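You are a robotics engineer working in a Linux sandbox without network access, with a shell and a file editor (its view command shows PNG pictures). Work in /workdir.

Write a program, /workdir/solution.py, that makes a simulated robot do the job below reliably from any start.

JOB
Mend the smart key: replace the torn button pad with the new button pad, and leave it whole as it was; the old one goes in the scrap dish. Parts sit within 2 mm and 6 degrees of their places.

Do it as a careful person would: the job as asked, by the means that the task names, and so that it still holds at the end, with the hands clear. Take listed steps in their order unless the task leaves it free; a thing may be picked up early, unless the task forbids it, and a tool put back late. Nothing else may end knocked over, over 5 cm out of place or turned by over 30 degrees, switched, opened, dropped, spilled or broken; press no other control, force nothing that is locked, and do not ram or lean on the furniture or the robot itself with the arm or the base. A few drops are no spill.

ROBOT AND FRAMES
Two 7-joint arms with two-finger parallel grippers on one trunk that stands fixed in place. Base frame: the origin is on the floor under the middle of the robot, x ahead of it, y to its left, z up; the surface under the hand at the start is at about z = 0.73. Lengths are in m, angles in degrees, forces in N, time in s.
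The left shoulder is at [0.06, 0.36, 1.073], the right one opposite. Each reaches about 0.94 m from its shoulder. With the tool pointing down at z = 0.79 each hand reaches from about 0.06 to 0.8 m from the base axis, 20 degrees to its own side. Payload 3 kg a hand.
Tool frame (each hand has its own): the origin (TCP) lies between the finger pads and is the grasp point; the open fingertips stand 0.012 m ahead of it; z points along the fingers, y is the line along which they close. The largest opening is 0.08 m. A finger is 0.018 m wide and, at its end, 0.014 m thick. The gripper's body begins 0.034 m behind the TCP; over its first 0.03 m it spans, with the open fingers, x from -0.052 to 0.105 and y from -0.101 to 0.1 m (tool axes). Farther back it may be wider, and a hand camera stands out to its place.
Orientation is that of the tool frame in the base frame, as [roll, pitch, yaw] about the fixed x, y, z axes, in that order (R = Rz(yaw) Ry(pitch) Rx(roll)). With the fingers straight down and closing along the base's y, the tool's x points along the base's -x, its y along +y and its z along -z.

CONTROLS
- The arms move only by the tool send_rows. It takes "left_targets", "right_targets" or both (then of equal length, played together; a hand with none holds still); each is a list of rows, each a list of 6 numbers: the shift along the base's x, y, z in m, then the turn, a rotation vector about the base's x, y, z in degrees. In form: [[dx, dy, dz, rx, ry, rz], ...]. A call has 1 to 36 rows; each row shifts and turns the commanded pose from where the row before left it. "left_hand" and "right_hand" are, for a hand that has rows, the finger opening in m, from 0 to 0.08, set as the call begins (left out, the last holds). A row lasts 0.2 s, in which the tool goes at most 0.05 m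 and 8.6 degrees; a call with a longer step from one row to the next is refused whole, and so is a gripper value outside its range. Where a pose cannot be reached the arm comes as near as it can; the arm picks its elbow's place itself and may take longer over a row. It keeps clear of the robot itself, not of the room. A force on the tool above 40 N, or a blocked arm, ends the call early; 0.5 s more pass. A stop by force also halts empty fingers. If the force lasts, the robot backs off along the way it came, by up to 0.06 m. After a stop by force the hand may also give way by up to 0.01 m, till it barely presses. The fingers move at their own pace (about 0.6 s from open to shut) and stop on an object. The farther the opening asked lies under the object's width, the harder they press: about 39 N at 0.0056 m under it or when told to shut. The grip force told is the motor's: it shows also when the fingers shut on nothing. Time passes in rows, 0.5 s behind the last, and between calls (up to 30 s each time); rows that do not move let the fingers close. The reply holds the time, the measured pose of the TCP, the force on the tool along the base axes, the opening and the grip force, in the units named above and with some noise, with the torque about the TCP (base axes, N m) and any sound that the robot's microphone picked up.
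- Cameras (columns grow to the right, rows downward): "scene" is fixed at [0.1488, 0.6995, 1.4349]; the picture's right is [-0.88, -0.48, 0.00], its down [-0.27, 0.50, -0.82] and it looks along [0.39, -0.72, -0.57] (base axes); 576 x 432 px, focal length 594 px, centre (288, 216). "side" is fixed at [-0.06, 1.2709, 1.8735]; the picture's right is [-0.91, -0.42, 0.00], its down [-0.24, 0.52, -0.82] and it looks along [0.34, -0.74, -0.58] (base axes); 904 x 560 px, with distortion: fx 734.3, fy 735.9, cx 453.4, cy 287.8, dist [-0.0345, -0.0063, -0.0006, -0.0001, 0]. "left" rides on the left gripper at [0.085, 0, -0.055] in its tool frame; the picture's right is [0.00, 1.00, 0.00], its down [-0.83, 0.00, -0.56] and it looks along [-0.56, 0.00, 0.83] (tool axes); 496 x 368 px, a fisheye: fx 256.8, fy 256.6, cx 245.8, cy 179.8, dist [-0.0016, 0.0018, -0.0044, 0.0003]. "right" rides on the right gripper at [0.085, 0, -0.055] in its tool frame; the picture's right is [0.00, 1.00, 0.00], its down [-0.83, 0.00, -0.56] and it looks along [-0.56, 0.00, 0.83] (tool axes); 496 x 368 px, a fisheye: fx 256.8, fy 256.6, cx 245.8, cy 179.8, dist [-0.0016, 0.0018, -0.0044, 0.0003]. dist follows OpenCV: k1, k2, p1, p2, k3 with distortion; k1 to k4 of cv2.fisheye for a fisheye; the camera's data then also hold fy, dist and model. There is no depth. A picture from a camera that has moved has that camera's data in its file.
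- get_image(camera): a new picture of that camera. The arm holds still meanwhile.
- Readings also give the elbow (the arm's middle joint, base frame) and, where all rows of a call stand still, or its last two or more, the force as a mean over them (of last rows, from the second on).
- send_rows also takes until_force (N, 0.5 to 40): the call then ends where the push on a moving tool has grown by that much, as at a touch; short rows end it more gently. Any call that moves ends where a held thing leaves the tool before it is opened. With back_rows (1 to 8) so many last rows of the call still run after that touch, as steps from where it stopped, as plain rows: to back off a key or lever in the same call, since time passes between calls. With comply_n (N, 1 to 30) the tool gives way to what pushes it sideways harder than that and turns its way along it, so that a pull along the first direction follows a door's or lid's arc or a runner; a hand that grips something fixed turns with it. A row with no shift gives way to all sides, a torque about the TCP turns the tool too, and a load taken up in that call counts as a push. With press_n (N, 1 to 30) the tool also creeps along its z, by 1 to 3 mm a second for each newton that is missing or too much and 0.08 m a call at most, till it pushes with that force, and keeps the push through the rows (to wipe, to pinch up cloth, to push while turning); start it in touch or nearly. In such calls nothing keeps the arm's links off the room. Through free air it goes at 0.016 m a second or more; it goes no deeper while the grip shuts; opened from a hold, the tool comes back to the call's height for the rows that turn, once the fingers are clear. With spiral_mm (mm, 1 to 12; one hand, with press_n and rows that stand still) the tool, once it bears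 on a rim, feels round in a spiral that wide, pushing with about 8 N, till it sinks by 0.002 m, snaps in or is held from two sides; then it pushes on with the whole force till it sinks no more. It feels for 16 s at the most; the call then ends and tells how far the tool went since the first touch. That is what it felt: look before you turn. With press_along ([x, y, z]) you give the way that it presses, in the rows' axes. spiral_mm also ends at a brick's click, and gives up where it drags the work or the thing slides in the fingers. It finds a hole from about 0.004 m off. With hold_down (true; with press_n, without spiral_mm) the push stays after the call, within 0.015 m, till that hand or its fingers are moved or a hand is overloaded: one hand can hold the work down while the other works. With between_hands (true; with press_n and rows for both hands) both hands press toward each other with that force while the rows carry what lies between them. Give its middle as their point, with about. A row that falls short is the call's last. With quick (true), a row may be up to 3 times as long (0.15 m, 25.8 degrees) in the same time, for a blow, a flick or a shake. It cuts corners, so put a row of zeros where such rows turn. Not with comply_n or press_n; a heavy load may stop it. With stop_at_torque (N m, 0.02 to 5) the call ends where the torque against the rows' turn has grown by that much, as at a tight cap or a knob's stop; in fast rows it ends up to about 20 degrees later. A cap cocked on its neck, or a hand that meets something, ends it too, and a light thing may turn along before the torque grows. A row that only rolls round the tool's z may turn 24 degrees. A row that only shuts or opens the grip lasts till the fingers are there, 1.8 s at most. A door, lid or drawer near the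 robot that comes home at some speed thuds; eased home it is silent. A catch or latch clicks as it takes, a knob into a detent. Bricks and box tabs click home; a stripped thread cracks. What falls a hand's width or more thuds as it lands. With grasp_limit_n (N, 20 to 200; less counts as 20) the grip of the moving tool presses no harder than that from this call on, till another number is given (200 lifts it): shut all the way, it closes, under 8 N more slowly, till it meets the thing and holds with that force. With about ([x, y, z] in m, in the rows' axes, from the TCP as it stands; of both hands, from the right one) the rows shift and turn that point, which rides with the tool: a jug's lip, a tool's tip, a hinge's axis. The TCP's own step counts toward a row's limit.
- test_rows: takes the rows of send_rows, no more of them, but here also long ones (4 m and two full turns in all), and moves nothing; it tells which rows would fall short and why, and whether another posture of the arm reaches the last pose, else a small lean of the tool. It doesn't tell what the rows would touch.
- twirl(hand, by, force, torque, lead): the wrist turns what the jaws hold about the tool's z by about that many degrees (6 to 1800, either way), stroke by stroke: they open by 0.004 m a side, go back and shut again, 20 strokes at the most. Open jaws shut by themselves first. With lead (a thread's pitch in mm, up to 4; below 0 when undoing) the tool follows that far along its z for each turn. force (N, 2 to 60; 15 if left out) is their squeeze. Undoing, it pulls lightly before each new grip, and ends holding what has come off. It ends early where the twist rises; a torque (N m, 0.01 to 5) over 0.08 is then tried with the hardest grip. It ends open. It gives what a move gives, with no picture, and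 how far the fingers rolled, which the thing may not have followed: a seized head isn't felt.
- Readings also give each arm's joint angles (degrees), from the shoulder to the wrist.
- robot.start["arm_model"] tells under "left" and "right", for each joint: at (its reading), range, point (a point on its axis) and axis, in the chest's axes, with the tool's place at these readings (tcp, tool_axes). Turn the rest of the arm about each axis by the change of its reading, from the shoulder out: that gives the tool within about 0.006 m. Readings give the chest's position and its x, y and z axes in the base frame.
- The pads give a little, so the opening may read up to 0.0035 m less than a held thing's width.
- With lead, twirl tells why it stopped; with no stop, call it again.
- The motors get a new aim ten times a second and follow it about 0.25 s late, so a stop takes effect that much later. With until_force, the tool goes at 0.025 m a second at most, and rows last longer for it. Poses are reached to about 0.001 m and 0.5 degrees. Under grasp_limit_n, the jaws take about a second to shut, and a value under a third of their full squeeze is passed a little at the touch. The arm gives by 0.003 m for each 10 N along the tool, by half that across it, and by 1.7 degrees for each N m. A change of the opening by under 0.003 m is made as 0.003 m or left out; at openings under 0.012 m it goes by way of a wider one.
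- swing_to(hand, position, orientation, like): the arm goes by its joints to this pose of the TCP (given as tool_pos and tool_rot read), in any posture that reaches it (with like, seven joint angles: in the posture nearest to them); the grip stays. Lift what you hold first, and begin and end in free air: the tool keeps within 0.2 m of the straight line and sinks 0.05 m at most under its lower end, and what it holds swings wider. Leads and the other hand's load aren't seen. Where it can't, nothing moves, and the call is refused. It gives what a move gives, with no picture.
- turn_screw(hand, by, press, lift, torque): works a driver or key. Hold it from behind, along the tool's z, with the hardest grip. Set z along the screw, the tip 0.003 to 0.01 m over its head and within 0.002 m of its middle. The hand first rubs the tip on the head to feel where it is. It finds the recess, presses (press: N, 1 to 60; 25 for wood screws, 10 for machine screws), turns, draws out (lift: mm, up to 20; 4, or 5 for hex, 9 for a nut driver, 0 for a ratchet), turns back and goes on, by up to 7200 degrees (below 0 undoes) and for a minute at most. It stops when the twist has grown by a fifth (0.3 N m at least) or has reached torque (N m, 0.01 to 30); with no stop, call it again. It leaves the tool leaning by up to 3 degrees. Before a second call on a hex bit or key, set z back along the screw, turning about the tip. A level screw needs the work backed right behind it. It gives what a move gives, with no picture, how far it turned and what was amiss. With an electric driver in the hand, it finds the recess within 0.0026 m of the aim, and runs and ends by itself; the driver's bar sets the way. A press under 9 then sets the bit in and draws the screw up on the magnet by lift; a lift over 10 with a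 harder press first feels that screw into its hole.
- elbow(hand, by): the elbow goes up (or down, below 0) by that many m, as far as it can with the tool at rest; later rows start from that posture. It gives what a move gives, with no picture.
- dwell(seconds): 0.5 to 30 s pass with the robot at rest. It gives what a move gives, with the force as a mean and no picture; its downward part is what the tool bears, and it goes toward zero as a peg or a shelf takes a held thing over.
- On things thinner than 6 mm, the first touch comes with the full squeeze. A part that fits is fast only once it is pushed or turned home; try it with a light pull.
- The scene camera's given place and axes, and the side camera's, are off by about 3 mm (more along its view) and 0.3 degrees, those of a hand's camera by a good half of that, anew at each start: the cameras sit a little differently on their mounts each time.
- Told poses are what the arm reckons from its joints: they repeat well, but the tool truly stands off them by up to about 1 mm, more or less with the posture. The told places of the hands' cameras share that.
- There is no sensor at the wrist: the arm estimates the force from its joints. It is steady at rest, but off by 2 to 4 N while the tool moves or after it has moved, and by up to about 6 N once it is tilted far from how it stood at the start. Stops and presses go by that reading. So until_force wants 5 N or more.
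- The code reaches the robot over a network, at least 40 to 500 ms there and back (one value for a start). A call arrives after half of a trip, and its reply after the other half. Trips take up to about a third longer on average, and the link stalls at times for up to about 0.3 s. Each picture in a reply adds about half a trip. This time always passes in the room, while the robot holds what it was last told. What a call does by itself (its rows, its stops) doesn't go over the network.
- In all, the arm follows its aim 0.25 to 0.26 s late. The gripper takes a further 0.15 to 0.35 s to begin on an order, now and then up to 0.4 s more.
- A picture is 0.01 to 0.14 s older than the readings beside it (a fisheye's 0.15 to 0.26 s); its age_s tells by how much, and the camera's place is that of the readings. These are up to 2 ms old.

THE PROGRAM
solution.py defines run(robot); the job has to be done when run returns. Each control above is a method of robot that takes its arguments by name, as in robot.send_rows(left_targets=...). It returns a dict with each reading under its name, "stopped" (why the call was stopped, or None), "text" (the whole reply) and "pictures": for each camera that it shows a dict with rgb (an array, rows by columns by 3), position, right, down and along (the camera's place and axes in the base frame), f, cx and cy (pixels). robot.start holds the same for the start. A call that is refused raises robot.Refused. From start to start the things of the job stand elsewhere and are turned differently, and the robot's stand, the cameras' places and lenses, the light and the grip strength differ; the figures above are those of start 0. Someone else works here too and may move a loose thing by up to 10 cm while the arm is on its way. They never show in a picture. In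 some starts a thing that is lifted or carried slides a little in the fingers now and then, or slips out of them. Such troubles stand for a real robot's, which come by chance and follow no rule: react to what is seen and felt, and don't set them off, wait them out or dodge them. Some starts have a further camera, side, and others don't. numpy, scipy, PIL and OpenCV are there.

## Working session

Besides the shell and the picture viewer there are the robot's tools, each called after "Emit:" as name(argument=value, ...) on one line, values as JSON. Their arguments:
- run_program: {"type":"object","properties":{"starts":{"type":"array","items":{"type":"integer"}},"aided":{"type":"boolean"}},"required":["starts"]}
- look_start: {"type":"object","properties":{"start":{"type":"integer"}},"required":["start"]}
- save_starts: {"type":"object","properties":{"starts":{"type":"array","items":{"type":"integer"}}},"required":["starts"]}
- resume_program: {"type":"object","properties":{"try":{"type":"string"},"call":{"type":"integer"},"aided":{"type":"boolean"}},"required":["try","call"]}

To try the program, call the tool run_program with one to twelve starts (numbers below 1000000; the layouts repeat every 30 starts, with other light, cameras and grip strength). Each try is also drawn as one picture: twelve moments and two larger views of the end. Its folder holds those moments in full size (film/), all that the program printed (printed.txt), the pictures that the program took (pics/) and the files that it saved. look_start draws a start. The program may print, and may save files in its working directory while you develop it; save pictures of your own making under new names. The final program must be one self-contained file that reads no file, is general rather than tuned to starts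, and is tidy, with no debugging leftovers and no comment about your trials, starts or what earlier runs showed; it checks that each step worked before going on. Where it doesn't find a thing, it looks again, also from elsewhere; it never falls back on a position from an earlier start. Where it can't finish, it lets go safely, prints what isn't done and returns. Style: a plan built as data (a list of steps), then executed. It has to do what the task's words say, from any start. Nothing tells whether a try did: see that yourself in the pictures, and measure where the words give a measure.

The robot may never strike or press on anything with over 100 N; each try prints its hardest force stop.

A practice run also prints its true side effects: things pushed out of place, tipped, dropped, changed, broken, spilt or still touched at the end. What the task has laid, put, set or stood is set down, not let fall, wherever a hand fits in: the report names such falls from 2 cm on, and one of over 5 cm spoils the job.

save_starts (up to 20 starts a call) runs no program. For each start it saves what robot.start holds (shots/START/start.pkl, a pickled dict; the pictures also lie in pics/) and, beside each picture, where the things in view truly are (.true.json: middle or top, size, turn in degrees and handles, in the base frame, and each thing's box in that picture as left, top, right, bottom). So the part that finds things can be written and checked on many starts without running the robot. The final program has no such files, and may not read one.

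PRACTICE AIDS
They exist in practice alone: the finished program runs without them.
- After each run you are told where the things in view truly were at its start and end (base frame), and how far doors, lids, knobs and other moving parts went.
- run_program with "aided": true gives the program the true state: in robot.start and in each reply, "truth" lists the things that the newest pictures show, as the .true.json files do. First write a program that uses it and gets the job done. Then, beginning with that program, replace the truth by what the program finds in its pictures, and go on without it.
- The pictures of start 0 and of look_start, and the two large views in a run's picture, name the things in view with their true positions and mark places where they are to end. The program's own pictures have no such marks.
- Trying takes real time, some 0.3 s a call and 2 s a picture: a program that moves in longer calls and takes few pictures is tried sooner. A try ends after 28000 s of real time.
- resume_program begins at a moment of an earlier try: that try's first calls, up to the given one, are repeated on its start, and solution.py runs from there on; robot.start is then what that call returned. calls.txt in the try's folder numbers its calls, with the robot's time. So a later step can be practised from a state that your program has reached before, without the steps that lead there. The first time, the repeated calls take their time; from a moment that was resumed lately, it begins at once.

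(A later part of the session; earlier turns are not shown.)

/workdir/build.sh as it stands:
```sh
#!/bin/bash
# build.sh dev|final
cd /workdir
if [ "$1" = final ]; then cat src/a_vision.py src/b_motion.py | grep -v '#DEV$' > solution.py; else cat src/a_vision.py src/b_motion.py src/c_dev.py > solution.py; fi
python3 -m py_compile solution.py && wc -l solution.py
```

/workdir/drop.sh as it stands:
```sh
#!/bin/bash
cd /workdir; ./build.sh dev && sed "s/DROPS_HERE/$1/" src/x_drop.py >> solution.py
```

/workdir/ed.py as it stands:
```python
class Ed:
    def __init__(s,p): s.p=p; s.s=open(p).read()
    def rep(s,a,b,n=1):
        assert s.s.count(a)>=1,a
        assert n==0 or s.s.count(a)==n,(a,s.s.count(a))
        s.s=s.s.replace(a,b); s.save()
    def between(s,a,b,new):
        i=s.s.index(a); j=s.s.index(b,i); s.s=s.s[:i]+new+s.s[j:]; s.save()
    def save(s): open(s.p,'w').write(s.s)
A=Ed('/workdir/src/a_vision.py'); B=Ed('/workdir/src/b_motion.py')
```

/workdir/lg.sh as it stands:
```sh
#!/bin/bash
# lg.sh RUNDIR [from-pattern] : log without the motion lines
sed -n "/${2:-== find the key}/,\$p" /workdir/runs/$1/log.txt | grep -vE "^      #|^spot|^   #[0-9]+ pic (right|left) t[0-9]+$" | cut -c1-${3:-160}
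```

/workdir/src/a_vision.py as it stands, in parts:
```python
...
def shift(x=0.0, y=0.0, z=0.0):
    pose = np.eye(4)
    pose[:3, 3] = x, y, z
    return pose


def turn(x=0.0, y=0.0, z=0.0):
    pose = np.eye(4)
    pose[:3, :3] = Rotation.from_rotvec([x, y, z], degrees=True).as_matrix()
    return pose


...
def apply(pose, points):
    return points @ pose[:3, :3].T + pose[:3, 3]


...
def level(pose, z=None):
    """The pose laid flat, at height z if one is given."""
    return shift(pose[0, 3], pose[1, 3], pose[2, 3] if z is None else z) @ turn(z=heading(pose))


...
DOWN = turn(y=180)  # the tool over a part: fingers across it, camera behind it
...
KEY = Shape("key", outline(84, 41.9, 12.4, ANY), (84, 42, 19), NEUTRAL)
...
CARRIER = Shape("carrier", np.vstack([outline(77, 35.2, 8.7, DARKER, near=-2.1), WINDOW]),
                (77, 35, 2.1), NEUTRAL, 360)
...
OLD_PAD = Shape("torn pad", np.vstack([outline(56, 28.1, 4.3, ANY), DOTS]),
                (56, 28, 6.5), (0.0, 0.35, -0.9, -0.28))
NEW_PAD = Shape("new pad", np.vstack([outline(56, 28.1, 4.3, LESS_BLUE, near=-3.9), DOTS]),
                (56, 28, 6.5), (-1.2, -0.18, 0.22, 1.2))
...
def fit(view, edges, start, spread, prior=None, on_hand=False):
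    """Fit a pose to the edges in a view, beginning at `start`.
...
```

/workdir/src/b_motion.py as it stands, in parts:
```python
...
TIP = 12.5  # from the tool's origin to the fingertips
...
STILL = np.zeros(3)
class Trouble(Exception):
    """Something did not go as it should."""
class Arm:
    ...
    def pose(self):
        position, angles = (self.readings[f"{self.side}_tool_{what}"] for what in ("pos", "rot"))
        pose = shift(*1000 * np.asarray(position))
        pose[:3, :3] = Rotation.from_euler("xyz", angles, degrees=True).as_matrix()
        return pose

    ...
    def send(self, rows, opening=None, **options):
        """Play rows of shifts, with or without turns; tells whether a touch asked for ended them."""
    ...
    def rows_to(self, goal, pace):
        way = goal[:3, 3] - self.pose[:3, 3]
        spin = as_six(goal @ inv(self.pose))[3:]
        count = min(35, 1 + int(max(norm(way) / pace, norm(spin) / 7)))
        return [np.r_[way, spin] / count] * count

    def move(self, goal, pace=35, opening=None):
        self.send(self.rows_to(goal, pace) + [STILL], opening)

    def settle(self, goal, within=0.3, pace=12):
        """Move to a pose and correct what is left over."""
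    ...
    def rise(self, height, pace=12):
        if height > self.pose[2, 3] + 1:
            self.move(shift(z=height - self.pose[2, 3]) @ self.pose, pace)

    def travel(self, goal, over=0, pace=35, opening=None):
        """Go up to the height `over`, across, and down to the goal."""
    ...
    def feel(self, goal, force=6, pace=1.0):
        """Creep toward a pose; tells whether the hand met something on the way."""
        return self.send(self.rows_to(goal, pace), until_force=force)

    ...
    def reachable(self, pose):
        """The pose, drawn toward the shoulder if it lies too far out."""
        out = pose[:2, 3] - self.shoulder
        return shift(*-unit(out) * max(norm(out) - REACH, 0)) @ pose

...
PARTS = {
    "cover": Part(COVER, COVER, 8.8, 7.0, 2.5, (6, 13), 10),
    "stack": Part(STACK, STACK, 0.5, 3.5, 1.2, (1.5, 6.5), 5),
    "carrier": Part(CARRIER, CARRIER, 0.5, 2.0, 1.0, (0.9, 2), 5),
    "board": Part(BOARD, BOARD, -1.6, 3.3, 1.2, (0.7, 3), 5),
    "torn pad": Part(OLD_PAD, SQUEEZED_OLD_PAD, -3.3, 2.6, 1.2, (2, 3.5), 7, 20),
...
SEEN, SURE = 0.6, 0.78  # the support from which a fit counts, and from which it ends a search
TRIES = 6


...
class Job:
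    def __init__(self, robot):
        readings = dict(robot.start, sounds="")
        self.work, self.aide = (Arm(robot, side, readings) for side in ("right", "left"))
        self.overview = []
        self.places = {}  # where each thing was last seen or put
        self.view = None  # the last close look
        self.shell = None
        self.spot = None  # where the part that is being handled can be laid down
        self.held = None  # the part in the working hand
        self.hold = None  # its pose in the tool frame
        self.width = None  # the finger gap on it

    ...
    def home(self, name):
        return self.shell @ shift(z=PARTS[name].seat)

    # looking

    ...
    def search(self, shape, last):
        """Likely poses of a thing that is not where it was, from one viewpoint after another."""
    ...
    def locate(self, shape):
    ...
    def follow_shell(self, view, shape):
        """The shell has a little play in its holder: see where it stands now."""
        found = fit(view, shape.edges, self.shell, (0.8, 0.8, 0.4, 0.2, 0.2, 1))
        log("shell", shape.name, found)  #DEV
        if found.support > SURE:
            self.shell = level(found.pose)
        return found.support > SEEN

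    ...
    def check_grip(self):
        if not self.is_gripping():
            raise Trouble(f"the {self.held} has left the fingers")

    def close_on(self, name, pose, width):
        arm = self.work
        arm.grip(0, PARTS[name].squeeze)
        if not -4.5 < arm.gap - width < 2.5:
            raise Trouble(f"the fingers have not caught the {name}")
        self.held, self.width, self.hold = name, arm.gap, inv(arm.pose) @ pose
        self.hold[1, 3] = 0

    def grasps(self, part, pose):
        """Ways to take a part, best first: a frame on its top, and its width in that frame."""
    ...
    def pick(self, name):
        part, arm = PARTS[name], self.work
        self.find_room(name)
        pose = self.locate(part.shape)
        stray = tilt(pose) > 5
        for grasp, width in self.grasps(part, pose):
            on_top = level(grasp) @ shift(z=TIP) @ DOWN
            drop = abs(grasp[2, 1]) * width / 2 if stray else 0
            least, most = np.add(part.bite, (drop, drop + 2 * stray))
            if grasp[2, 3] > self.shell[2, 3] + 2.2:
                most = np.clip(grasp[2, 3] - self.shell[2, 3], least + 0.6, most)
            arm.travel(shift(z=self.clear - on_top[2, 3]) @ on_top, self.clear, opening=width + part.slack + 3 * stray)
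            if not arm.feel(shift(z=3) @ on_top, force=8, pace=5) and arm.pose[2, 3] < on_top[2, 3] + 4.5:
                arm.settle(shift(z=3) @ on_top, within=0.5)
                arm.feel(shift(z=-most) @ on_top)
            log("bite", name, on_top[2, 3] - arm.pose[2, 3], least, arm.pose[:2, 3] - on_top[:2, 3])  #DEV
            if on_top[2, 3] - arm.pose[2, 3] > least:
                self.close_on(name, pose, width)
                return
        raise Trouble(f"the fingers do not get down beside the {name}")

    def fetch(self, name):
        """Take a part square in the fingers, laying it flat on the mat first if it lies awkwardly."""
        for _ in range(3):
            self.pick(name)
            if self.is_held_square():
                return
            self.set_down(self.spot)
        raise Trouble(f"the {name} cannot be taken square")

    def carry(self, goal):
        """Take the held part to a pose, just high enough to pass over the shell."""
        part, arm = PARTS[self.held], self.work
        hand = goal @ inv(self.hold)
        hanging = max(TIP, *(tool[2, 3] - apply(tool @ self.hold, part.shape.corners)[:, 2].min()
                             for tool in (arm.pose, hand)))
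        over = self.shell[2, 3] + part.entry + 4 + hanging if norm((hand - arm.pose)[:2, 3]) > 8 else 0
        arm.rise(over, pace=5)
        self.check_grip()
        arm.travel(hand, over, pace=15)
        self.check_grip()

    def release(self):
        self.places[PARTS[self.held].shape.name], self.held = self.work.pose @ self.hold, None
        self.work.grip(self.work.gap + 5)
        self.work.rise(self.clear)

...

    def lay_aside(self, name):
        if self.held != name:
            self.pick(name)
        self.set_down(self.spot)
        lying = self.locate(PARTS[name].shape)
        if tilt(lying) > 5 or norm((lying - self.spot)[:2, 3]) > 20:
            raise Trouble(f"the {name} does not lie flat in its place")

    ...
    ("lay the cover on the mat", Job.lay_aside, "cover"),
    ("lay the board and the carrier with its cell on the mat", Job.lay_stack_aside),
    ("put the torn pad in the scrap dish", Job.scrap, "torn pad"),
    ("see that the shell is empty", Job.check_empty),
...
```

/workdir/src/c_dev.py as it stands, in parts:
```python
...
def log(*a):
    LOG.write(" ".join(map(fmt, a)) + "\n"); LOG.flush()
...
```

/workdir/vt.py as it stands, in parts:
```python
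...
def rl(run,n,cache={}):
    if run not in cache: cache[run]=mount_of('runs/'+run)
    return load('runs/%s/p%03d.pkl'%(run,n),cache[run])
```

```bash
cd /workdir && cat > /tmp/g.py <<'EOF'
exec(open('/workdir/vt.py').read())
import glob,json,os
from multiprocessing import Pool
SH={'close key':KEY,'close carrier':CARRIER,'close torn pad':OLD_PAD,'close new pad':NEW_PAD,'seated new pad':NEW_PAD}
def one(d):
    run=os.path.basename(d); out={}; n=None; seen=set(); items=[]
    for l in open(d+'/log.txt'):
        m=re.match(r'   #(\d+) pic right',l)
        if m: n=int(m.group(1))
        for k in SH:
            if l.startswith(k+' [') and k not in seen:
                seen.add(k); p=json.loads(re.search(r'(\[[^\]]*\])',l).group(1)); items.append((k,n,shift(*p[:3])@turn(z=p[3])))
    if len(items)<5: return None
    res=[]
    for g in (0.6,1,1.5,2.2):
        row=[]
        for k,n,p in items:
            v=rl(run,n); v.rgb=128*(v.rgb/128)**g if g!=1 else v.rgb
            row.append(fit(v,SH[k].edges,p,(5,5,3,2,2,5)).pose[2,3])
        res.append(row)
    return run,np.array(res)
R=[r for r in Pool(4).map(one,sorted(glob.glob('/workdir/runs/02[578]_start*'))) if r]
Z=np.array([r[1] for r in R])
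for i,g in enumerate((0.6,1,1.5,2.2)):
    print(g,'mean',Z[:,i].mean(0),'sd',Z[:,i].std(0),'rel key sd',(Z[:,i]-Z[:,i,:1]).std(0))
for r in R:
    if r[0][-2:] in('24','t9','12'): print(r[0]);print(r[1])
EOF
nproc; time python3 /tmp/g.py
```

```text
2
0.6 mean [770.22 762.72 759.27 749.99 759.06] sd [0.46 0.5  0.68 0.4  0.59] rel key sd [0.   0.54 0.74 0.36 0.64]
1 mean [770.35 762.51 758.9  749.84 758.72] sd [0.45 0.46 0.57 0.39 0.5 ] rel key sd [0.   0.46 0.6  0.3  0.52]
1.5 mean [770.5  762.29 758.55 749.63 758.34] sd [0.45 0.43 0.5  0.38 0.43] rel key sd [0.   0.4  0.49 0.26 0.43]
2.2 mean [770.69 762.05 758.17 749.35 757.9 ] sd [0.46 0.39 0.45 0.37 0.37] rel key sd [0.   0.36 0.42 0.24 0.37]
025_start9
[[769.35 763.64 760.68 749.67 760.23]
 [769.55 763.33 760.13 749.45 759.75]
 [769.77 763.01 759.62 749.22 759.23]
 [770.05 762.67 759.09 748.87 758.64]]
027_start12
[[769.1  761.51 758.11 748.92 758.  ]
 [769.23 761.27 757.71 748.74 757.67]
 [769.39 761.06 757.35 748.55 757.32]
 [769.56 760.85 756.96 748.32 756.92]]
028_start24
[[769.98 763.46 760.89 750.46 760.4 ]
 [770.2  763.1  760.05 750.22 759.69]
 [770.46 762.73 759.33 749.93 758.98]
 [770.76 762.36 758.69 749.57 758.31]]
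real	0m6.086s
user	0m11.183s
sys	0m0.463s
```

```bash
cd /workdir && cat > /tmp/e3.py <<'EOF'
exec(open('/workdir/ed.py').read())
B.rep('''        self.shell = None
''','''        self.shell = None
        self.seats = {name: part.seat for name, part in PARTS.items()}
''')
B.rep('''shift(z=PARTS[name].seat)

    # looking''','''shift(z=self.seats[name])

    # looking''')
B.rep('''            self.shell = level(found.pose)
        return''','''            self.shell = level(found.pose, self.shell[2, 3])
        return''')
B.rep('''-1.6, 3.3, 1.2,''','''-1.6, 3.3, 1.6,''')
B.rep('''    def lay_aside(self, name):''','''    def gauge(self, name, *followers):
        """Note how high a part stands in its seat, as the measure for those that will follow it."""
        above = (self.locate(PARTS[name].shape) - self.home(name))[2, 3]
        log("gauge", name, above)  #DEV
        if abs(above) < 2.5:
            self.seats.update({each: PARTS[each].seat + above for each in followers})

    def lay_aside(self, name):''')
B.rep('''    ("lay the board and the carrier with its cell on the mat", Job.lay_stack_aside),
''','''    ("see how the cell's carrier sits", Job.gauge, "carrier", "carrier", "stack"),
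    ("lay the board and the carrier with its cell on the mat", Job.lay_stack_aside),
    ("see how the torn pad sits", Job.gauge, "torn pad", "new pad"),
''')
B.between('''        for grasp, width in self.grasps(part, pose):''','''    def fetch''','''        for grasp, width in self.grasps(part, pose):
            roll = stray * np.degrees(np.arcsin(grasp[2, 1]))
            lean = np.clip(roll, -LEAN, LEAN)
            on_top = level(grasp) @ turn(x=lean) @ shift(z=TIP) @ DOWN
            above, drop = on_top @ shift(z=-3), np.radians(abs(roll - lean)) * width / 2
            least, most = np.add(part.bite, (drop, drop + 2 * stray))
            if grasp[2, 3] > self.shell[2, 3] + 2.2:
                most = np.clip(grasp[2, 3] - self.shell[2, 3], least + 0.6, most)
            arm.travel(shift(z=self.clear - above[2, 3]) @ above, self.clear, opening=width + part.slack + 3 * stray)
            if not arm.feel(above, force=8, pace=5) and arm.pose[2, 3] < above[2, 3] + 1.5:
                arm.settle(above, within=0.5)
                arm.feel(on_top @ shift(z=most))
            log("bite", name, (inv(on_top) @ arm.pose)[:3, 3], least)  #DEV
            if (inv(on_top) @ arm.pose)[2, 3] > least:
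                self.close_on(name, pose, width)
                return
        raise Trouble(f"the fingers do not get down beside the {name}")

''')
B.between('''    def carry(self, goal):''','''    def release''','''    def route(self, start, goal):
        """Poses that lead a part lengthwise out to the mat, across, and lengthwise in to its goal.

        What slips on this way lands in the open, and does not roll over the edges that it passes.
        """
        along = self.shell @ turn(z=180 * (start[:3, 0] @ self.shell[:3, 0] < 0))
        lean = inv(level(start)) @ start
        (x0, y0, _), (x1, y1, _) = apply(inv(self.shell), np.array([start[:3, 3], goal[:3, 3]]))
        for x, y in ((max(x0, LANE), y0), (max(x1, LANE), y1), (x1, y1)):
            yield shift(*self.shell[:3, :2] @ (x, y)) @ along @ lean

    def carry(self, goal):
        """Take the held part to a pose, just high enough to pass over the shell."""
        part, arm = PARTS[self.held], self.work
        hand, over = goal @ inv(self.hold), 0
        if norm((hand - arm.pose)[:2, 3]) > 8:
            hanging = max(TIP, *(tool[2, 3] - apply(tool @ self.hold, part.shape.corners)[:, 2].min()
                                 for tool in (arm.pose, hand)))
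            over = self.shell[2, 3] + part.entry + 4 + hanging
            arm.rise(over, pace=5)
        if norm((hand - arm.pose)[:2, 3]) > 40:
            for pose in self.route(arm.pose @ self.hold, goal):
                self.check_grip()
                waypoint = arm.reachable(pose @ inv(self.hold))
                arm.move(shift(z=over - waypoint[2, 3]) @ waypoint, pace=15)
        self.check_grip()
        arm.travel(hand, over, pace=15)
        self.check_grip()

''')
B.rep('''TRIES = 6
''','''LANE = 115  # from the shell's middle along the key to where a part is clear of the holder
LEAN = 15  # how far the hand may lean sideways with its fingers on the table
TRIES = 6
''')
EOF
python3 /tmp/e3.py; ./build.sh dev; grep -n "def reachable" -A4 src/b_motion.py
```

```text
1116 solution.py
111:    def reachable(self, pose):
112-        """The pose, drawn toward the shoulder if it lies too far out."""
113-        out = pose[:2, 3] - self.shoulder
114-        return shift(*-unit(out) * max(norm(out) - REACH, 0)) @ pose
115-
```

```bash
cd /workdir && cat > /tmp/e4.py <<'EOF'
exec(open('/workdir/ed.py').read())
B.between('''    def route(self, start, goal):''','''    def release''','''    def route(self, start, goal):
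        """Poses that lead a part lengthwise out to the mat, across, and lengthwise in to its goal.

        That keeps it in the open, and it does not roll over an edge if it slips.
        """
        (x0, y0, _), (x1, y1, _) = (apply(inv(self.shell), pose[:3, 3]) for pose in (start, goal))
        corners = (max(x0, LANE), y0), (max(x1, LANE), y1), (x1, y1)
        return [self.shell @ shift(*corner) @ inv(level(start)) @ start for corner in corners]

    def carry(self, goal):
        """Take the held part to a pose, just high enough to pass over the shell."""
        part, arm = PARTS[self.held], self.work
        hand = goal @ inv(self.hold)
        distance = norm((hand - arm.pose)[:2, 3])
        hanging = max(TIP, *(tool[2, 3] - apply(tool @ self.hold, part.shape.corners)[:, 2].min()
                             for tool in (arm.pose, hand)))
        over = self.shell[2, 3] + part.entry + 4 + hanging if distance > 8 else 0
        arm.rise(over, pace=5)
        for pose in self.route(arm.pose @ self.hold, goal) if distance > 40 else ():
            self.check_grip()
            corner = arm.reachable(pose @ inv(self.hold))
            if norm((corner - arm.pose)[:2, 3]) > 10:
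                arm.travel(shift(z=max(over, arm.pose[2, 3]) - corner[2, 3]) @ corner, pace=15)
        arm.travel(hand, over, pace=15)
        self.check_grip()

''')
EOF
python3 /tmp/e4.py
cat > src/x_drop.py <<'EOF'


import random
DROPS = DROPS_HERE
_carry = Job.carry
def carry(self, goal):
    arm = self.work
    far = norm((goal - arm.pose @ self.hold)[:2, 3]) > 40
    tag = self.held + (" in" if norm((goal - self.shell)[:2, 3]) < 5 else " out")
    if far and random.random() < DROPS.pop(tag, 0):
        move = arm.move
        pts = [p[:2, 3] for p in [arm.pose @ self.hold] + self.route(arm.pose @ self.hold, goal)]
        legs = [norm(b - a) for a, b in zip(pts, pts[1:])]
        # most drops where the edges are
        if self.held.endswith("pad"):
            left = [random.choice([random.uniform(15, 50) if tag == "new pad in" else random.uniform(25, 75), sum(legs) - random.uniform(20, 75)])]
        else:
            left = [random.uniform(25, 90) if tag.endswith("out") else sum(legs) - random.uniform(25, 90)]
        def dropping(goal, pace=35, opening=None):
            rows = arm.rows_to(goal, pace)
            step = norm(rows[0][:2])
            if step * len(rows) < left[0]:
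                left[0] -= step * len(rows)
                return move(goal, pace, opening)
            del arm.move
            way = np.sum(rows, axis=0) * left[0] / (step * len(rows))
            k = 1 + int(left[0] / 15)
            arm.send([way / k] * k)
            at = apply(inv(self.shell), (arm.pose @ self.hold)[:3, 3]).round()
            print("INJECT", tag, at); log("!! INJECT", tag, at)
            arm.send([STILL] * 3, arm.gap + 8)
            arm.send([STILL] * 5, 0)
            raise Trouble("injected")
        arm.move = dropping
        try: return _carry(self, goal)
        finally: arm.__dict__.pop("move", None)
    return _carry(self, goal)
Job.carry = carry
EOF
./drop.sh '{"cover out":1,"stack out":1,"torn pad out":1,"new pad in":1,"stack in":1,"cover in":1}'
```

```text
1113 solution.py
```

Emit:
run_program(starts=[0,4,24,26,27], aided=true)

```text
start 0: the program ran to its end; ended at 1693 s after 1021 calls; force stops 0; side effects: none; picture: runs/029_start0/film.png
truly, at the start (base frame, m): new button pad middle [0.331, -0.014, 0.747], turned -62.0 degrees; smart key cover middle [0.465, -0.01, 0.763], turned -90.0 degrees; scrap top [0.607, -0.016, 0.734], turned -87.0 degrees; smart key leaflet middle [0.806, 0.136, 0.863], turned -91.0 degrees; smart key shell middle [0.465, -0.003, 0.757], turned -90.0 degrees; polishing cloth middle [0.507, 0.353, 0.755], its own corners [[0.464, 0.328, 0.748], [0.518, 0.255, 0.733], [0.56, 0.352, 0.733], [0.444, 0.466, 0.733]], 22% lying open; scrap dish middle [0.607, -0.016, 0.74], turned -87.0 degrees; open plastic bag middle [0.8, -0.195, 0.789]; pad rest middle [0.331, -0.014, 0.738], turned -62.0 degrees; small plastic bag middle [0.808, -0.302, 0.744]
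truly, at the end (base frame, m): new button pad middle [0.465, -0.01, 0.758], turned 91.0 degrees; smart key circuit board middle [0.368, 0.139, 0.735], turned -90.0 degrees; cell carrier middle [0.368, 0.14, 0.736], turned -90.0 degrees; large coin cell middle [0.368, 0.126, 0.739], turned -90.0 degrees; smart key cover middle [0.31, 0.14, 0.74], turned -90.0 degrees; torn button pad middle [0.607, -0.016, 0.737], turned -177.0 degrees; scrap top [0.608, -0.016, 0.734], turned -87.0 degrees; smart key shell middle [0.465, -0.004, 0.757], turned -90.0 degrees; pad rest middle [0.331, -0.013, 0.738], turned -61.0 degrees; care kit case middle [0.45, 0.645, 0.744], turned -90.0 degrees; polishing cloth middle [0.507, 0.353, 0.755], its own corners [[0.464, 0.328, 0.748], [0.518, 0.255, 0.733], [0.56, 0.352, 0.733], [0.444, 0.466, 0.733]], 22% lying open; scrap dish middle [0.608, -0.016, 0.74], turned -87.0 degrees; smart key leaflet middle [0.806, 0.136, 0.863], turned -91.0 degrees
INJECT cover out [36.  0. 36.]
lay the cover on the mat: injected
INJECT stack out [52.  0. 15.]
lay the board and the carrier with its cell on the mat: injected
lay the board and the carrier with its cell on the mat: the board is nowhere to be seen
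INJECT torn pad out [31.  0. 13.]
put the torn pad in the scrap dish: injected
INJECT new pad in [57.  0. 13.]
seat the new pad: injected
seat the new pad: the new pad cannot be made out in the fingers
INJECT stack in [82.  1. 13.]
seat the board and the carrier: injected
seat the board and the carrier: the board is nowhere to be seen
seat the board and the carrier: the stack does not go into its seat
seat the board and the carrier: the stack does not go into its seat
seat the board and the carrier: the stack does not go into its seat
seat the board and the carrier: the stack does not go into its seat
Not done: seat the board and the carrier; seat the cover; press the cover home; take the hand away

start 4: the program ran to its end; ended at 1083 s after 615 calls; force stops 0; side effects: none; picture: runs/029_start4/film.png
truly, at the start (base frame, m): new button pad middle [0.326, -0.04, 0.747], turned -112.0 degrees; smart key cover middle [0.465, -0.01, 0.763], turned -90.0 degrees; scrap top [0.577, -0.024, 0.734], turned 45.0 degrees; smart key leaflet middle [0.792, 0.126, 0.863], turned -91.0 degrees; polishing cloth middle [0.507, 0.353, 0.755], its own corners [[0.464, 0.328, 0.748], [0.518, 0.255, 0.733], [0.56, 0.351, 0.733], [0.444, 0.466, 0.733]], 22% lying open; open plastic bag middle [0.8, -0.195, 0.789]; small plastic bag middle [0.808, -0.302, 0.744]; small plastic bag middle [0.813, -0.385, 0.744]; scrap dish middle [0.577, -0.024, 0.74], turned 45.0 degrees; smart key shell middle [0.465, -0.003, 0.757], turned -90.0 degrees
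truly, at the end (base frame, m): new button pad middle [0.465, -0.01, 0.755], turned -90.0 degrees; smart key cover middle [0.465, -0.01, 0.763], turned -90.0 degrees; torn button pad middle [0.579, -0.024, 0.737], turned -135.0 degrees; scrap top [0.578, -0.024, 0.734], turned 45.0 degrees; smart key shell middle [0.465, -0.004, 0.757], turned -90.0 degrees; scrap dish middle [0.578, -0.024, 0.74], turned 45.0 degrees; pad rest middle [0.326, -0.041, 0.738], turned -113.0 degrees; care kit case middle [0.45, 0.645, 0.744], turned -90.0 degrees; polishing cloth middle [0.507, 0.353, 0.755], its own corners [[0.464, 0.328, 0.748], [0.518, 0.255, 0.733], [0.56, 0.351, 0.733], [0.444, 0.466, 0.733]], 22% lying open; smart key leaflet middle [0.792, 0.126, 0.863], turned -91.0 degrees; open plastic bag middle [0.8, -0.195, 0.789]
INJECT cover out [75. -0. 36.]
lay the cover on the mat: injected
INJECT stack out [66. -1. 14.]
lay the board and the carrier with its cell on the mat: injected
lay the board and the carrier with its cell on the mat: the board is nowhere to be seen
INJECT torn pad out [63. -0. 13.]
put the torn pad in the scrap dish: injected
INJECT new pad in [ 15. 140.  13.]
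seat the new pad: injected
INJECT stack in [52.  0. 12.]
seat the board and the carrier: injected
INJECT cover in [58.  1. 28.]
seat the cover: injected
The key is mended.

start 24: the program ran to its end; ended at 1261 s after 570 calls; force stops 0; side effects: none; picture: runs/029_start24/film.png
truly, at the start (base frame, m): new button pad middle [0.503, -0.146, 0.747], turned -88.0 degrees; smart key cover middle [0.565, -0.11, 0.763], turned -90.0 degrees; scrap top [0.66, -0.11, 0.734], turned -115.0 degrees; smart key shell middle [0.565, -0.103, 0.757], turned -90.0 degrees; polishing cloth middle [0.607, 0.253, 0.755], its own corners [[0.564, 0.228, 0.748], [0.618, 0.155, 0.733], [0.66, 0.252, 0.733], [0.544, 0.366, 0.733]], 22% lying open; pad rest middle [0.503, -0.146, 0.738], turned -88.0 degrees; scrap dish middle [0.66, -0.11, 0.74], turned -115.0 degrees
truly, at the end (base frame, m): new button pad middle [0.584, -0.05, 0.752], turned -63.0 degrees; smart key circuit board middle [0.477, 0.041, 0.735], turned -89.0 degrees; cell carrier middle [0.477, 0.04, 0.736], turned -90.0 degrees; large coin cell middle [0.477, 0.026, 0.739], turned -90.0 degrees; smart key cover middle [0.409, 0.044, 0.74], turned -90.0 degrees; torn button pad middle [0.66, -0.11, 0.737], turned 155.0 degrees; scrap top [0.66, -0.11, 0.734], turned -115.0 degrees; smart key shell middle [0.564, -0.104, 0.757], turned -90.0 degrees; scrap dish middle [0.66, -0.11, 0.74], turned -115.0 degrees; pad rest middle [0.503, -0.145, 0.738], turned -88.0 degrees; care kit case middle [0.55, 0.545, 0.744], turned -90.0 degrees; smart key leaflet middle [0.91, 0.039, 0.863], turned -89.0 degrees; polishing cloth middle [0.607, 0.253, 0.755], its own corners [[0.564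, 0.228, 0.748], [0.618, 0.155, 0.733], [0.66, 0.252, 0.733], [0.544, 0.366, 0.733]], 22% lying open; open plastic bag middle [0.9, -0.295, 0.789]
INJECT cover out [88.  0. 36.]
lay the cover on the mat: injected
INJECT stack out [43.  2. 13.]
lay the board and the carrier with its cell on the mat: injected
put the torn pad in the scrap dish: stopped in row 6 (right hand): the held thing left the tool; the commanded pose is now the measured one
put the torn pad in the scrap dish: stopped in row 7 (right hand): the held thing left the tool; the commanded pose is now the measured one
INJECT new pad in [71. -0. 14.]
seat the new pad: injected
seat the new pad: the new pad is nowhere to be seen
seat the new pad: the new pad is nowhere to be seen
seat the new pad: the new pad is nowhere to be seen
seat the new pad: the new pad is nowhere to be seen
seat the new pad: the new pad is nowhere to be seen
Not done: seat the new pad; seat the board and the carrier; seat the cover; press the cover home; take the hand away

start 26: the program ran to its end; ended at 1507 s after 712 calls; force stops 0; side effects: none; picture: runs/029_start26/film.png
truly, at the start (base frame, m): new button pad middle [0.497, -0.007, 0.747], turned -78.0 degrees; smart key cover middle [0.565, -0.01, 0.763], turned -90.0 degrees; scrap top [0.652, -0.001, 0.734], turned -71.0 degrees; polishing cloth middle [0.607, 0.353, 0.755], its own corners [[0.564, 0.328, 0.748], [0.618, 0.255, 0.733], [0.66, 0.351, 0.733], [0.544, 0.466, 0.733]], 22% lying open; smart key shell middle [0.565, -0.003, 0.757], turned -90.0 degrees; open plastic bag middle [0.9, -0.195, 0.789]; scrap dish middle [0.652, -0.001, 0.74], turned -71.0 degrees; pad rest middle [0.497, -0.007, 0.738], turned -78.0 degrees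; small plastic bag middle [0.908, -0.302, 0.744]; small plastic bag middle [0.913, -0.385, 0.744]
truly, at the end (base frame, m): new button pad middle [0.565, -0.01, 0.755], turned -89.0 degrees; smart key cover middle [0.565, -0.01, 0.763], turned -90.0 degrees; torn button pad middle [0.652, 0.0, 0.737], turned -141.0 degrees; scrap top [0.652, -0.001, 0.734], turned -71.0 degrees; smart key shell middle [0.565, -0.004, 0.757], turned -90.0 degrees; pad rest middle [0.496, -0.007, 0.738], turned -78.0 degrees; scrap dish middle [0.652, -0.001, 0.74], turned -71.0 degrees; care kit case middle [0.55, 0.645, 0.744], turned -90.0 degrees; smart key leaflet middle [0.895, 0.155, 0.863], turned -91.0 degrees; polishing cloth middle [0.607, 0.353, 0.755], its own corners [[0.564, 0.328, 0.748], [0.618, 0.255, 0.733], [0.66, 0.351, 0.733], [0.544, 0.466, 0.733]], 22% lying open; open plastic bag middle [0.9, -0.195, 0.789]
INJECT cover out [29. -1. 36.]
lay the cover on the mat: injected
INJECT stack out [51. -0. 13.]
lay the board and the carrier with its cell on the mat: injected
INJECT torn pad out [ 57. -87.  14.]
put the torn pad in the scrap dish: injected
put the torn pad in the scrap dish: stopped in row 10 (right hand): the held thing left the tool; the commanded pose is now the measured one
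INJECT new pad in [22.  0. 13.]
seat the new pad: injected
INJECT stack in [31.  0. 13.]
seat the board and the carrier: injected
seat the board and the carrier: the stack does not go into its seat
seat the board and the carrier: stopped in row 6 (right hand): the held thing left the tool; the commanded pose is now the measured one
INJECT cover in [48.  0. 27.]
seat the cover: injected
seat the cover: the fingers have not caught the cover
seat the cover: the fingers have not caught the cover
The key is mended.

start 27: the program ran to its end; ended at 1873 s after 1005 calls; force stops 0; side effects: none; picture: runs/029_start27/film.png
truly, at the start (base frame, m): new button pad middle [0.409, 0.028, 0.747], turned -92.0 degrees; smart key cover middle [0.465, 0.04, 0.763], turned -90.0 degrees; scrap top [0.584, 0.057, 0.734], turned -148.0 degrees; polishing cloth middle [0.507, 0.403, 0.755], its own corners [[0.464, 0.378, 0.748], [0.518, 0.305, 0.733], [0.56, 0.401, 0.733], [0.444, 0.516, 0.733]], 22% lying open; smart key shell middle [0.465, 0.047, 0.757], turned -90.0 degrees; pad rest middle [0.409, 0.028, 0.738], turned -92.0 degrees; open plastic bag middle [0.8, -0.145, 0.789]; scrap dish middle [0.584, 0.057, 0.74], turned -148.0 degrees; smart key leaflet middle [0.797, 0.215, 0.863], turned -90.0 degrees; small plastic bag middle [0.808, -0.252, 0.744]; small plastic bag middle [0.813, -0.335, 0.744]
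truly, at the end (base frame, m): new button pad middle [0.466, 0.04, 0.758], turned -90.0 degrees; smart key circuit board middle [0.373, 0.192, 0.735], turned -90.0 degrees; cell carrier middle [0.374, 0.192, 0.736], turned -90.0 degrees; large coin cell middle [0.374, 0.178, 0.739], turned -90.0 degrees; smart key cover middle [0.312, 0.181, 0.74], turned -96.0 degrees; torn button pad middle [0.584, 0.056, 0.737], turned -148.0 degrees; scrap top [0.584, 0.057, 0.734], turned -148.0 degrees; smart key shell middle [0.465, 0.047, 0.757], turned -91.0 degrees; pad rest middle [0.409, 0.028, 0.738], turned -92.0 degrees; polishing cloth middle [0.507, 0.403, 0.755], its own corners [[0.464, 0.378, 0.748], [0.518, 0.305, 0.733], [0.56, 0.401, 0.733], [0.444, 0.516, 0.733]], 22% lying open; scrap dish middle [0.584, 0.057, 0.74], turned -148.0 degrees; care kit case middle [0.45, 0.695, 0.744], turned -90.0 degrees; smart key leaflet middle [0.797, 0.215, 0.863], turned -90.0 degrees
INJECT cover out [67. -0. 36.]
lay the cover on the mat: injected
INJECT stack out [37.  2. 13.]
lay the board and the carrier with its cell on the mat: injected
INJECT torn pad out [41.  0. 14.]
put the torn pad in the scrap dish: injected
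INJECT new pad in [70. -1. 14.]
seat the new pad: injected
seat the new pad: the fingers have not caught the new pad
INJECT stack in [47.  0. 13.]
seat the board and the carrier: injected
seat the board and the carrier: the stack does not go into its seat
seat the board and the carrier: the stack does not go into its seat
seat the board and the carrier: the stack does not go into its seat
seat the board and the carrier: the stack does not go into its seat
seat the board and the carrier: the stack does not go into its seat
Not done: seat the board and the carrier; seat the cover; press the cover home; take the hand away
```

```bash
cd /workdir; for s in 0 27; do echo "### $s"; ./lg.sh 029_start$s "INJECT new pad" 150 | sed '/== seat the board/,$d' | grep -v "^hold" | head -30; done; echo "### 24"; ./lg.sh 029_start24 "INJECT new pad" 130 | head -12
```

```text
### 0
!! INJECT new pad in [57.0, 0.0, 13.0]
!! injected
   #369 pic right t716 new pad[458, 94, 739, 100, 168]
close new pad [0.0, 0.0, 0.0, 0.0, 0.0, 0.0]@0.00
search new pad [457.8, 94.4, 740.5, -83.4, -2.3, 2.7]@0.61 [[458.9, 95.4, 737.0, -84.0, 0.0, 0.0]@0.55 [454.2, 92.3, 749.0, -84.2, 0.0, 0.0]@0.50]
leaning [458.4, 94.3, 739.1, -81.2, -2.9, 8.5]@0.62
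close new pad [458.1, 94.5, 739.9, 99.8, 2.6, -10.2]@0.62
leaning [458.2, 94.4, 739.9, 99.8, 4.8, -10.6]@0.63
bite new pad [0.51, 0.61, 5.78] 2.00
set down new pad [365.3, 130.5, 738.9, 90.4, -0.1, -0.1] [365.1, 130.3, 738.0, 90.1, 0.0, 0.0]
   #399 pic right t783 new pad[365, 130, 735, 89, 180]
close new pad [365.3, 130.6, 735.9, 89.4, 0.1, 0.7]@0.65
leaning [365.4, 130.6, 735.8, 89.5, 1.3, 0.4]@0.65
bite new pad [-0.04, 0.11, 3.31] 2.00
   #416 pic right t817 new pad[466, -10, 767, 89, 179]
insert new pad [-0.09, 0.13, 1.38, 0.23, 0.07, 0.05]
   #424 pic right t826 new pad[465, -10, 760, 89, 178]
!! the new pad cannot be made out in the fingers
set down new pad [498.7, 130.5, 736.9, 89.9, 0.1, -0.2] [499.1, 130.4, 738.0, 90.1, 0.0, 0.0]
   #437 pic right t850 new pad[499, 131, 735, 91, 180]
close new pad [498.6, 131.1, 736.1, 90.5, -0.4, 0.7]@0.64
leaning [498.5, 131.1, 736.1, 90.5, -2.1, 0.5]@0.64
bite new pad [0.18, 0.1, 3.07] 2.00
   #454 pic right t883 new pad[465, -11, 767, 89, 179]
insert new pad [0.81, -0.21, 1.16, 0.26, 0.16, 0.16]
   #463 pic right t895 new pad[466, -10, 758, 91, 180]
shell shell [465.8, -10.1, 761.7, 89.9, -0.0, -0.0]@0.87
seated new pad [465.8, -9.3, 758.6, 90.9, -0.1, 1.1]@0.63 [0.8, 0.02, -0.11, -0.14, 1.09, 0.91]
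### 27
!! INJECT new pad in [70.0, -1.0, 14.0]
!! injected
   #283 pic right t604 new pad[457, 106, 754, -113, 51]
close new pad [0.0, 0.0, 0.0, 0.0, 0.0, 0.0]@0.00
search new pad [453.6, 96.8, 765.2, -89.9, 0.3, -0.4]@0.41 [[454.7, 107.8, 761.2, -90.1, 0.0, 0.0]@0.41 [464.9, 111.9, 737.2, 86.4, 0.0, 0.0]@0.40]
leaning [456.7, 108.1, 755.5, -112.4, 30.0, -41.5]@0.97
close new pad [456.7, 108.9, 753.8, 67.0, -30.8, 40.4]@0.83
bite new pad [-0.77, 0.64, -2.8] 4.08
bite new pad [-0.38, -0.19, 2.25] 4.08
bite new pad [-0.01, 0.14, 5.44] 4.08
!! the fingers have not caught the new pad
   #317 pic right t680 new pad[436, 117, 740, -115, 167]
close new pad [447.9, 115.6, 742.7, 67.4, -30.3, 39.5]@0.25
search new pad [436.8, 116.8, 740.6, -113.3, 1.8, -0.5]@0.63 [[438.1, 116.8, 737.2, -113.0, 0.0, 0.0]@0.59 [434.4, 118.3, 749.2, -113.0, 0.0, 0.0]@0.5
leaning [435.6, 116.9, 741.2, -111.6, 25.9, 5.2]@0.64
close new pad [435.5, 117.3, 743.0, 65.6, -24.1, -3.0]@0.44
leaning [436.5, 117.4, 739.8, 65.3, -10.3, 3.2]@0.63
bite new pad [-0.28, -0.82, -10.15] 2.00
bite new pad [0.83, 0.11, 0.82] 2.00
bite new pad [-0.83, -2.53, -16.0] 2.00
bite new pad [0.37, 0.09, 5.15] 2.00
set down new pad [433.7, 192.5, 738.6, 89.8, 0.1, -0.1] [433.4, 192.1, 738.2, 89.9, 0.0, 0.0]
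   #359 pic right t782 new pad[433, 192, 735, -90, 180]
close new pad [433.5, 192.7, 736.3, 90.2, -0.0, 1.1]@0.66
leaning [433.5, 192.7, 736.4, 90.2, 1.1, 1.3]@0.66
bite new pad [0.06, 0.0, 4.21] 2.00
   #375 pic right t820 new pad[465, 40, 767, -90, 179]
insert new pad [-0.37, -0.63, 0.35, -0.01, 0.13, -0.3]
   #387 pic right t839 new pad[466, 40, 758, -91, 180]
shell shell [465.2, 40.5, 761.9, 88.7, -0.0, 0.0]@0.95
### 24
!! INJECT new pad in [71.0, -0.0, 14.0]
!! injected
   #280 pic right t556 new pad[584, -50, 752, -63, 90]
close new pad [0.0, 0.0, 0.0, 0.0, 0.0, 0.0]@0.00
search new pad [591.9, -57.6, 735.9, -62.9, 0.2, 0.2]@0.36 [[588.5, -50.1, 736.8, -59.9, 0.0, 0.0]@0.10 [591.9, -57.0, 736.8, -59.
leaning [584.3, -49.6, 754.3, -67.2, -48.7, -9.0]@0.51
close new pad [0.0, 0.0, 0.0, 0.0, 0.0, 0.0]@0.00
search new pad [595.2, -48.6, 733.0, -62.5, -0.3, 0.1]@0.38 [[591.3, -47.1, 748.8, -59.8, 0.0, 0.0]@0.17 [583.9, -50.4, 748.8, -63
leaning [588.6, -46.9, 749.2, -52.3, -26.1, 12.9]@0.55
close new pad [0.0, 0.0, 0.0, 0.0, 0.0, 0.0]@0.00
search new pad [0.0, 0.0, 0.0, 0.0, 0.0, 0.0]@0.00 []
leaning [0.0, 0.0, 0.0, 0.0, 0.0, 0.0]@0.00
```

```bash
cd /workdir && for s in 0 4; do echo "### $s"; ./lg.sh 029_start$s "INJECT stack out" 170 | sed '/== see how the torn/,$d' | grep -vE "^(hold|leaning|search)" | head -24; done; echo "### 26";  ./lg.sh 029_start26 "INJECT stack in" 170 | grep -vE "^(hold|leaning|search|shell)" | cut -c1-150 | head -70
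```

```text
### 0
!! INJECT stack out [52.0, 0.0, 15.0]
!! injected
   #123 pic right t265 circuit board[466, 17, 764, -91, 4] cell carrier[465, 15, 765, -91, 4] large coin cell[465, 1, 767, -91, 4] torn pad[465, -11, 755, -91, 0]
close carrier [471.9, 31.5, 735.6, 88.6, -0.4, -1.0]@0.41
close carrier [464.7, 15.5, 765.0, 88.9, -0.2, -4.0]@0.96
under 0.45 0.11 45
close carrier [465.1, 15.5, 764.9, 89.0, 0.2, -4.2]@0.94
bite carrier [0.15, 0.23, 2.69] 0.90
set down carrier [377.1, 142.2, 735.7, 90.1, 0.1, -0.0] [377.1, 142.3, 733.6, 90.1, 0.0, 0.0]
   #161 pic right t336 circuit board[377, 143, 735, -89, 0] cell carrier[377, 142, 736, -90, 0] large coin cell[377, 128, 739, -90, 0] cover[319, 140, 740, -89, 0]
close carrier [377.0, 142.1, 735.8, 90.0, -0.1, -0.1]@0.95
close board [0.0, 0.0, 0.0, 0.0, 0.0, 0.0]@0.00
!! the board is nowhere to be seen
close carrier [377.1, 142.2, 735.7, 90.1, -0.1, -0.1]@0.97
under 0.52 0.11 39
close carrier [377.2, 142.0, 735.9, 90.1, 0.0, -0.3]@0.99
bite stack [-1.1, -0.24, 3.99] 1.50
set down stack [439.1, 139.9, 735.9, 89.7, 0.2, -0.3] [439.1, 140.3, 735.5, 90.1, 0.0, 0.0]
   #226 pic right t475 circuit board[439, 141, 735, -90, 0] cell carrier[439, 140, 736, -90, 0] large coin cell[439, 126, 739, -90, 0]
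close carrier [439.5, 140.1, 735.8, 89.6, -0.0, -0.0]@0.96
close carrier [439.5, 140.1, 735.9, 89.6, -0.1, -0.2]@0.99
under 0.52 0.11 33
### 4
!! INJECT stack out [66.0, -1.0, 14.0]
!! injected
   #116 pic right t198 circuit board[465, 58, 755, -95, 36] cell carrier[465, 60, 756, -91, 36] large coin cell[465, 50, 766, -91, 36] torn pad[466, -11, 755, -90, 0]
close carrier [472.7, 52.6, 734.3, 101.0, -0.2, 0.3]@0.26
close carrier [465.7, 58.4, 755.3, 88.6, -0.9, 35.9]@0.94
under 0.44 -0.01 41
close carrier [466.0, 58.3, 755.5, 88.6, -0.7, 36.0]@0.95
bite carrier [-0.52, -0.41, 4.7] 0.90
set down carrier [374.7, 138.9, 750.7, 90.1, 0.1, 24.2] [374.7, 139.4, 748.6, 90.1, -0.1, 24.1]
   #154 pic right t272 circuit board[375, 136, 735, -90, 0] cell carrier[374, 136, 736, -92, 0] large coin cell[373, 122, 739, -92, 0] cover[316, 144, 740, -90, 0]
close carrier [374.2, 134.8, 736.1, 87.6, -0.0, 0.3]@0.93
close board [0.0, 0.0, 0.0, 0.0, 0.0, 0.0]@0.00
!! the board is nowhere to be seen
close carrier [374.0, 134.6, 736.1, 87.6, -0.0, 0.3]@0.97
under 0.43 0.08 1
close carrier [374.4, 134.7, 736.2, 87.6, 0.1, 0.5]@0.95
bite stack [-0.56, 0.04, 4.78] 1.50
set down stack [435.4, 139.5, 736.1, 90.4, 0.3, 0.1] [434.7, 139.5, 735.0, 90.1, 0.0, 0.0]
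   #215 pic right t404 circuit board[435, 140, 735, -90, 0] cell carrier[435, 140, 736, -90, 0] large coin cell[435, 126, 739, -90, 0]
close carrier [435.3, 139.3, 735.9, 90.1, -0.0, 0.3]@0.97
close carrier [435.3, 139.3, 736.1, 90.1, -0.0, 0.2]@0.97
under 0.44 0.06 0
### 26
!! INJECT stack in [31.0, 0.0, 13.0]
!! injected
   #384 pic right t683 circuit board[566, 23, 764, -90, 5] cell carrier[566, 21, 766, -90, 5] large coin cell[566, 7, 767, -90, 5]
close carrier [558.3, 12.2, 729.9, 90.2, 0.2, -1.3]@0.39
close carrier [566.1, 21.0, 765.5, 89.5, -0.6, -4.3]@0.95
under 0.50 0.02 38
close carrier [566.0, 21.2, 765.3, 89.4, -0.2, -4.5]@0.94
bite stack [-0.44, -0.16, 3.52] 1.50
   #412 pic right t742 circuit board[565, 23, 765, -96, 0] cell carrier[566, -10, 772, -90, 4] large coin cell[566, -24, 773, -90, 4]
!! the stack does not go into its seat
set down stack [473.3, 140.5, 735.9, 90.0, 0.0, -0.0] [472.9, 139.9, 735.3, 90.0, 0.0, 0.0]
   #426 pic right t766 cell carrier[473, 140, 735, -90, 0] large coin cell[473, 126, 737, -90, 0]
close carrier [472.5, 139.9, 734.1, 90.0, -0.0, 0.1]@0.99
under 0.37 0.32 0
seated board [563.2, -1.6, 763.6, 84.5, 0.3, 0.3]@0.41 [7.86, 2.35, 3.67, 0.3, 0.31, -5.45]
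close board [562.8, -2.1, 763.3, 84.4, -0.8, -0.4]@0.41
close board [565.4, 22.7, 763.9, 84.4, 1.2, -0.0]@0.88
bite board [0.02, 0.26, 2.59] 0.70
   #458 pic right t829 circuit board[565, -9, 771, -90, 1]
insert board [-0.03, 0.02, 0.44, 0.26, 0.21, -0.02]
   #470 pic right t846 circuit board[565, -9, 761, -90, 0]
seated board [565.4, -8.8, 760.3, 89.8, 0.2, 0.6]@0.91 [0.51, 0.14, 0.32, 0.23, 0.64, -0.02]
close carrier [472.5, 139.5, 734.2, 90.0, -0.2, 0.1]@0.99
bite carrier [0.72, 0.56, 1.46] 0.90
!! stopped in row 6 (right hand): the held thing left the tool; the commanded pose is now the measured one
   #491 pic right t883 cell carrier[533, 119, 734, -90, 0] large coin cell[533, 105, 737, -90, 0]
close carrier [532.6, 119.0, 734.1, 89.3, -0.1, -0.1]@0.99
close carrier [532.8, 119.1, 734.4, 89.4, -0.1, 0.2]@0.99
under 0.38 0.35 0
seated board [565.6, -9.1, 760.3, 89.8, -0.1, 0.7]@0.95 [0.38, 0.21, 0.35, -0.06, 0.65, -0.12]
close carrier [532.7, 118.8, 734.0, 89.4, -0.2, -0.2]@0.92
bite carrier [0.25, 0.4, 2.15] 0.90
   #518 pic right t926 cell carrier[566, -9, 771, -90, 0] large coin cell[566, -23, 774, -90, 0]
insert carrier [0.42, -0.07, -0.21, -0.16, 0.07, -0.18]
   #528 pic right t939 cell carrier[566, -9, 763, -90, 0] large coin cell[566, -23, 765, -90, 0]
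seated carrier [565.9, -9.2, 762.3, 89.6, -0.3, -0.0]@0.98 [0.2, -0.1, -0.17, -0.3, -0.02, -0.33]
close carrier [565.7, -9.3, 762.5, 89.6, -0.4, -0.1]@0.97
under 0.51 0.01 0
== seat the cover
close cover [409.5, 143.5, 747.6, 89.8, 0.0, -0.2]@0.75
bite cover [0.52, 0.34, 13.19] 6.00
!! INJECT cover in [48.0, 0.0, 27.0]
!! injected
   #555 pic right t1000 cover[565, 54, 752, -96, 26]
close cover [568.6, 48.5, 746.1, 90.9, 0.6, 1.5]@0.42
close cover [560.1, -17.1, 770.3, 89.8, -1.4, -1.3]@0.74
bite cover [-0.13, -0.25, 9.16] 6.00
!! the fingers have not caught the cover
   #581 pic right t1107 large coin cell[566, -24, 765, -93, 0] cover[563, 56, 751, -97, 25]
close cover [560.4, -6.8, 766.8, 89.8, -1.1, -0.6]@0.66
close cover [559.4, -15.9, 768.6, 89.9, -1.0, -0.2]@0.79
bite cover [0.32, 0.06, 7.34] 6.00
!! the fingers have not caught the cover
   #605 pic right t1181 new pad[564, -10, 755, -90, 0] cell carrier[562, -10, 764, -92, 3] large coin cell[563, -24, 766, -95, 3]
close cover [566.0, -12.7, 767.5, 88.6, -0.3, 2.6]@0.64
close cover [558.8, -7.0, 770.8, 89.5, -0.5, -2.3]@0.65
close cover [559.8, -17.7, 768.8, 89.2, 0.8, -3.5]@0.67
close cover [560.3, -7.5, 769.6, 88.9, 0.4, -5.7]@0.59
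close cover [561.8, -7.7, 764.2, 88.7, 22.0, -4.3]@0.69
close cover [563.3, 60.0, 757.4, 83.1, -3.1, 24.5]@0.87
bite cover [-0.19, 0.51, 14.66] 6.00
set down cover [408.7, 144.4, 750.8, 90.4, 0.1, 12.4] [408.9, 143.9, 756.1, 90.0, 0.0, 12.6]
   #672 pic right t1440 cover[408, 141, 740, -90, 0]
close cover [408.6, 140.4, 747.5, 89.9, 0.1, -0.0]@0.79
bite cover [0.37, -0.41, 12.57] 6.00
   #688 pic right t1471 cover[566, -10, 775, -90, 0]
insert cover [0.39, 0.24, 0.59, -0.09, -0.14, 0.19]
   #700 pic right t1489 new pad[566, -10, 755, -89, 0] cover[566, -10, 764, -89, 0]
seated cover [565.6, -10.1, 771.4, 90.4, -0.2, -0.4]@0.94 [-0.75, 0.15, 1.08, -0.17, -0.44, 0.47]
== press the cover home
```

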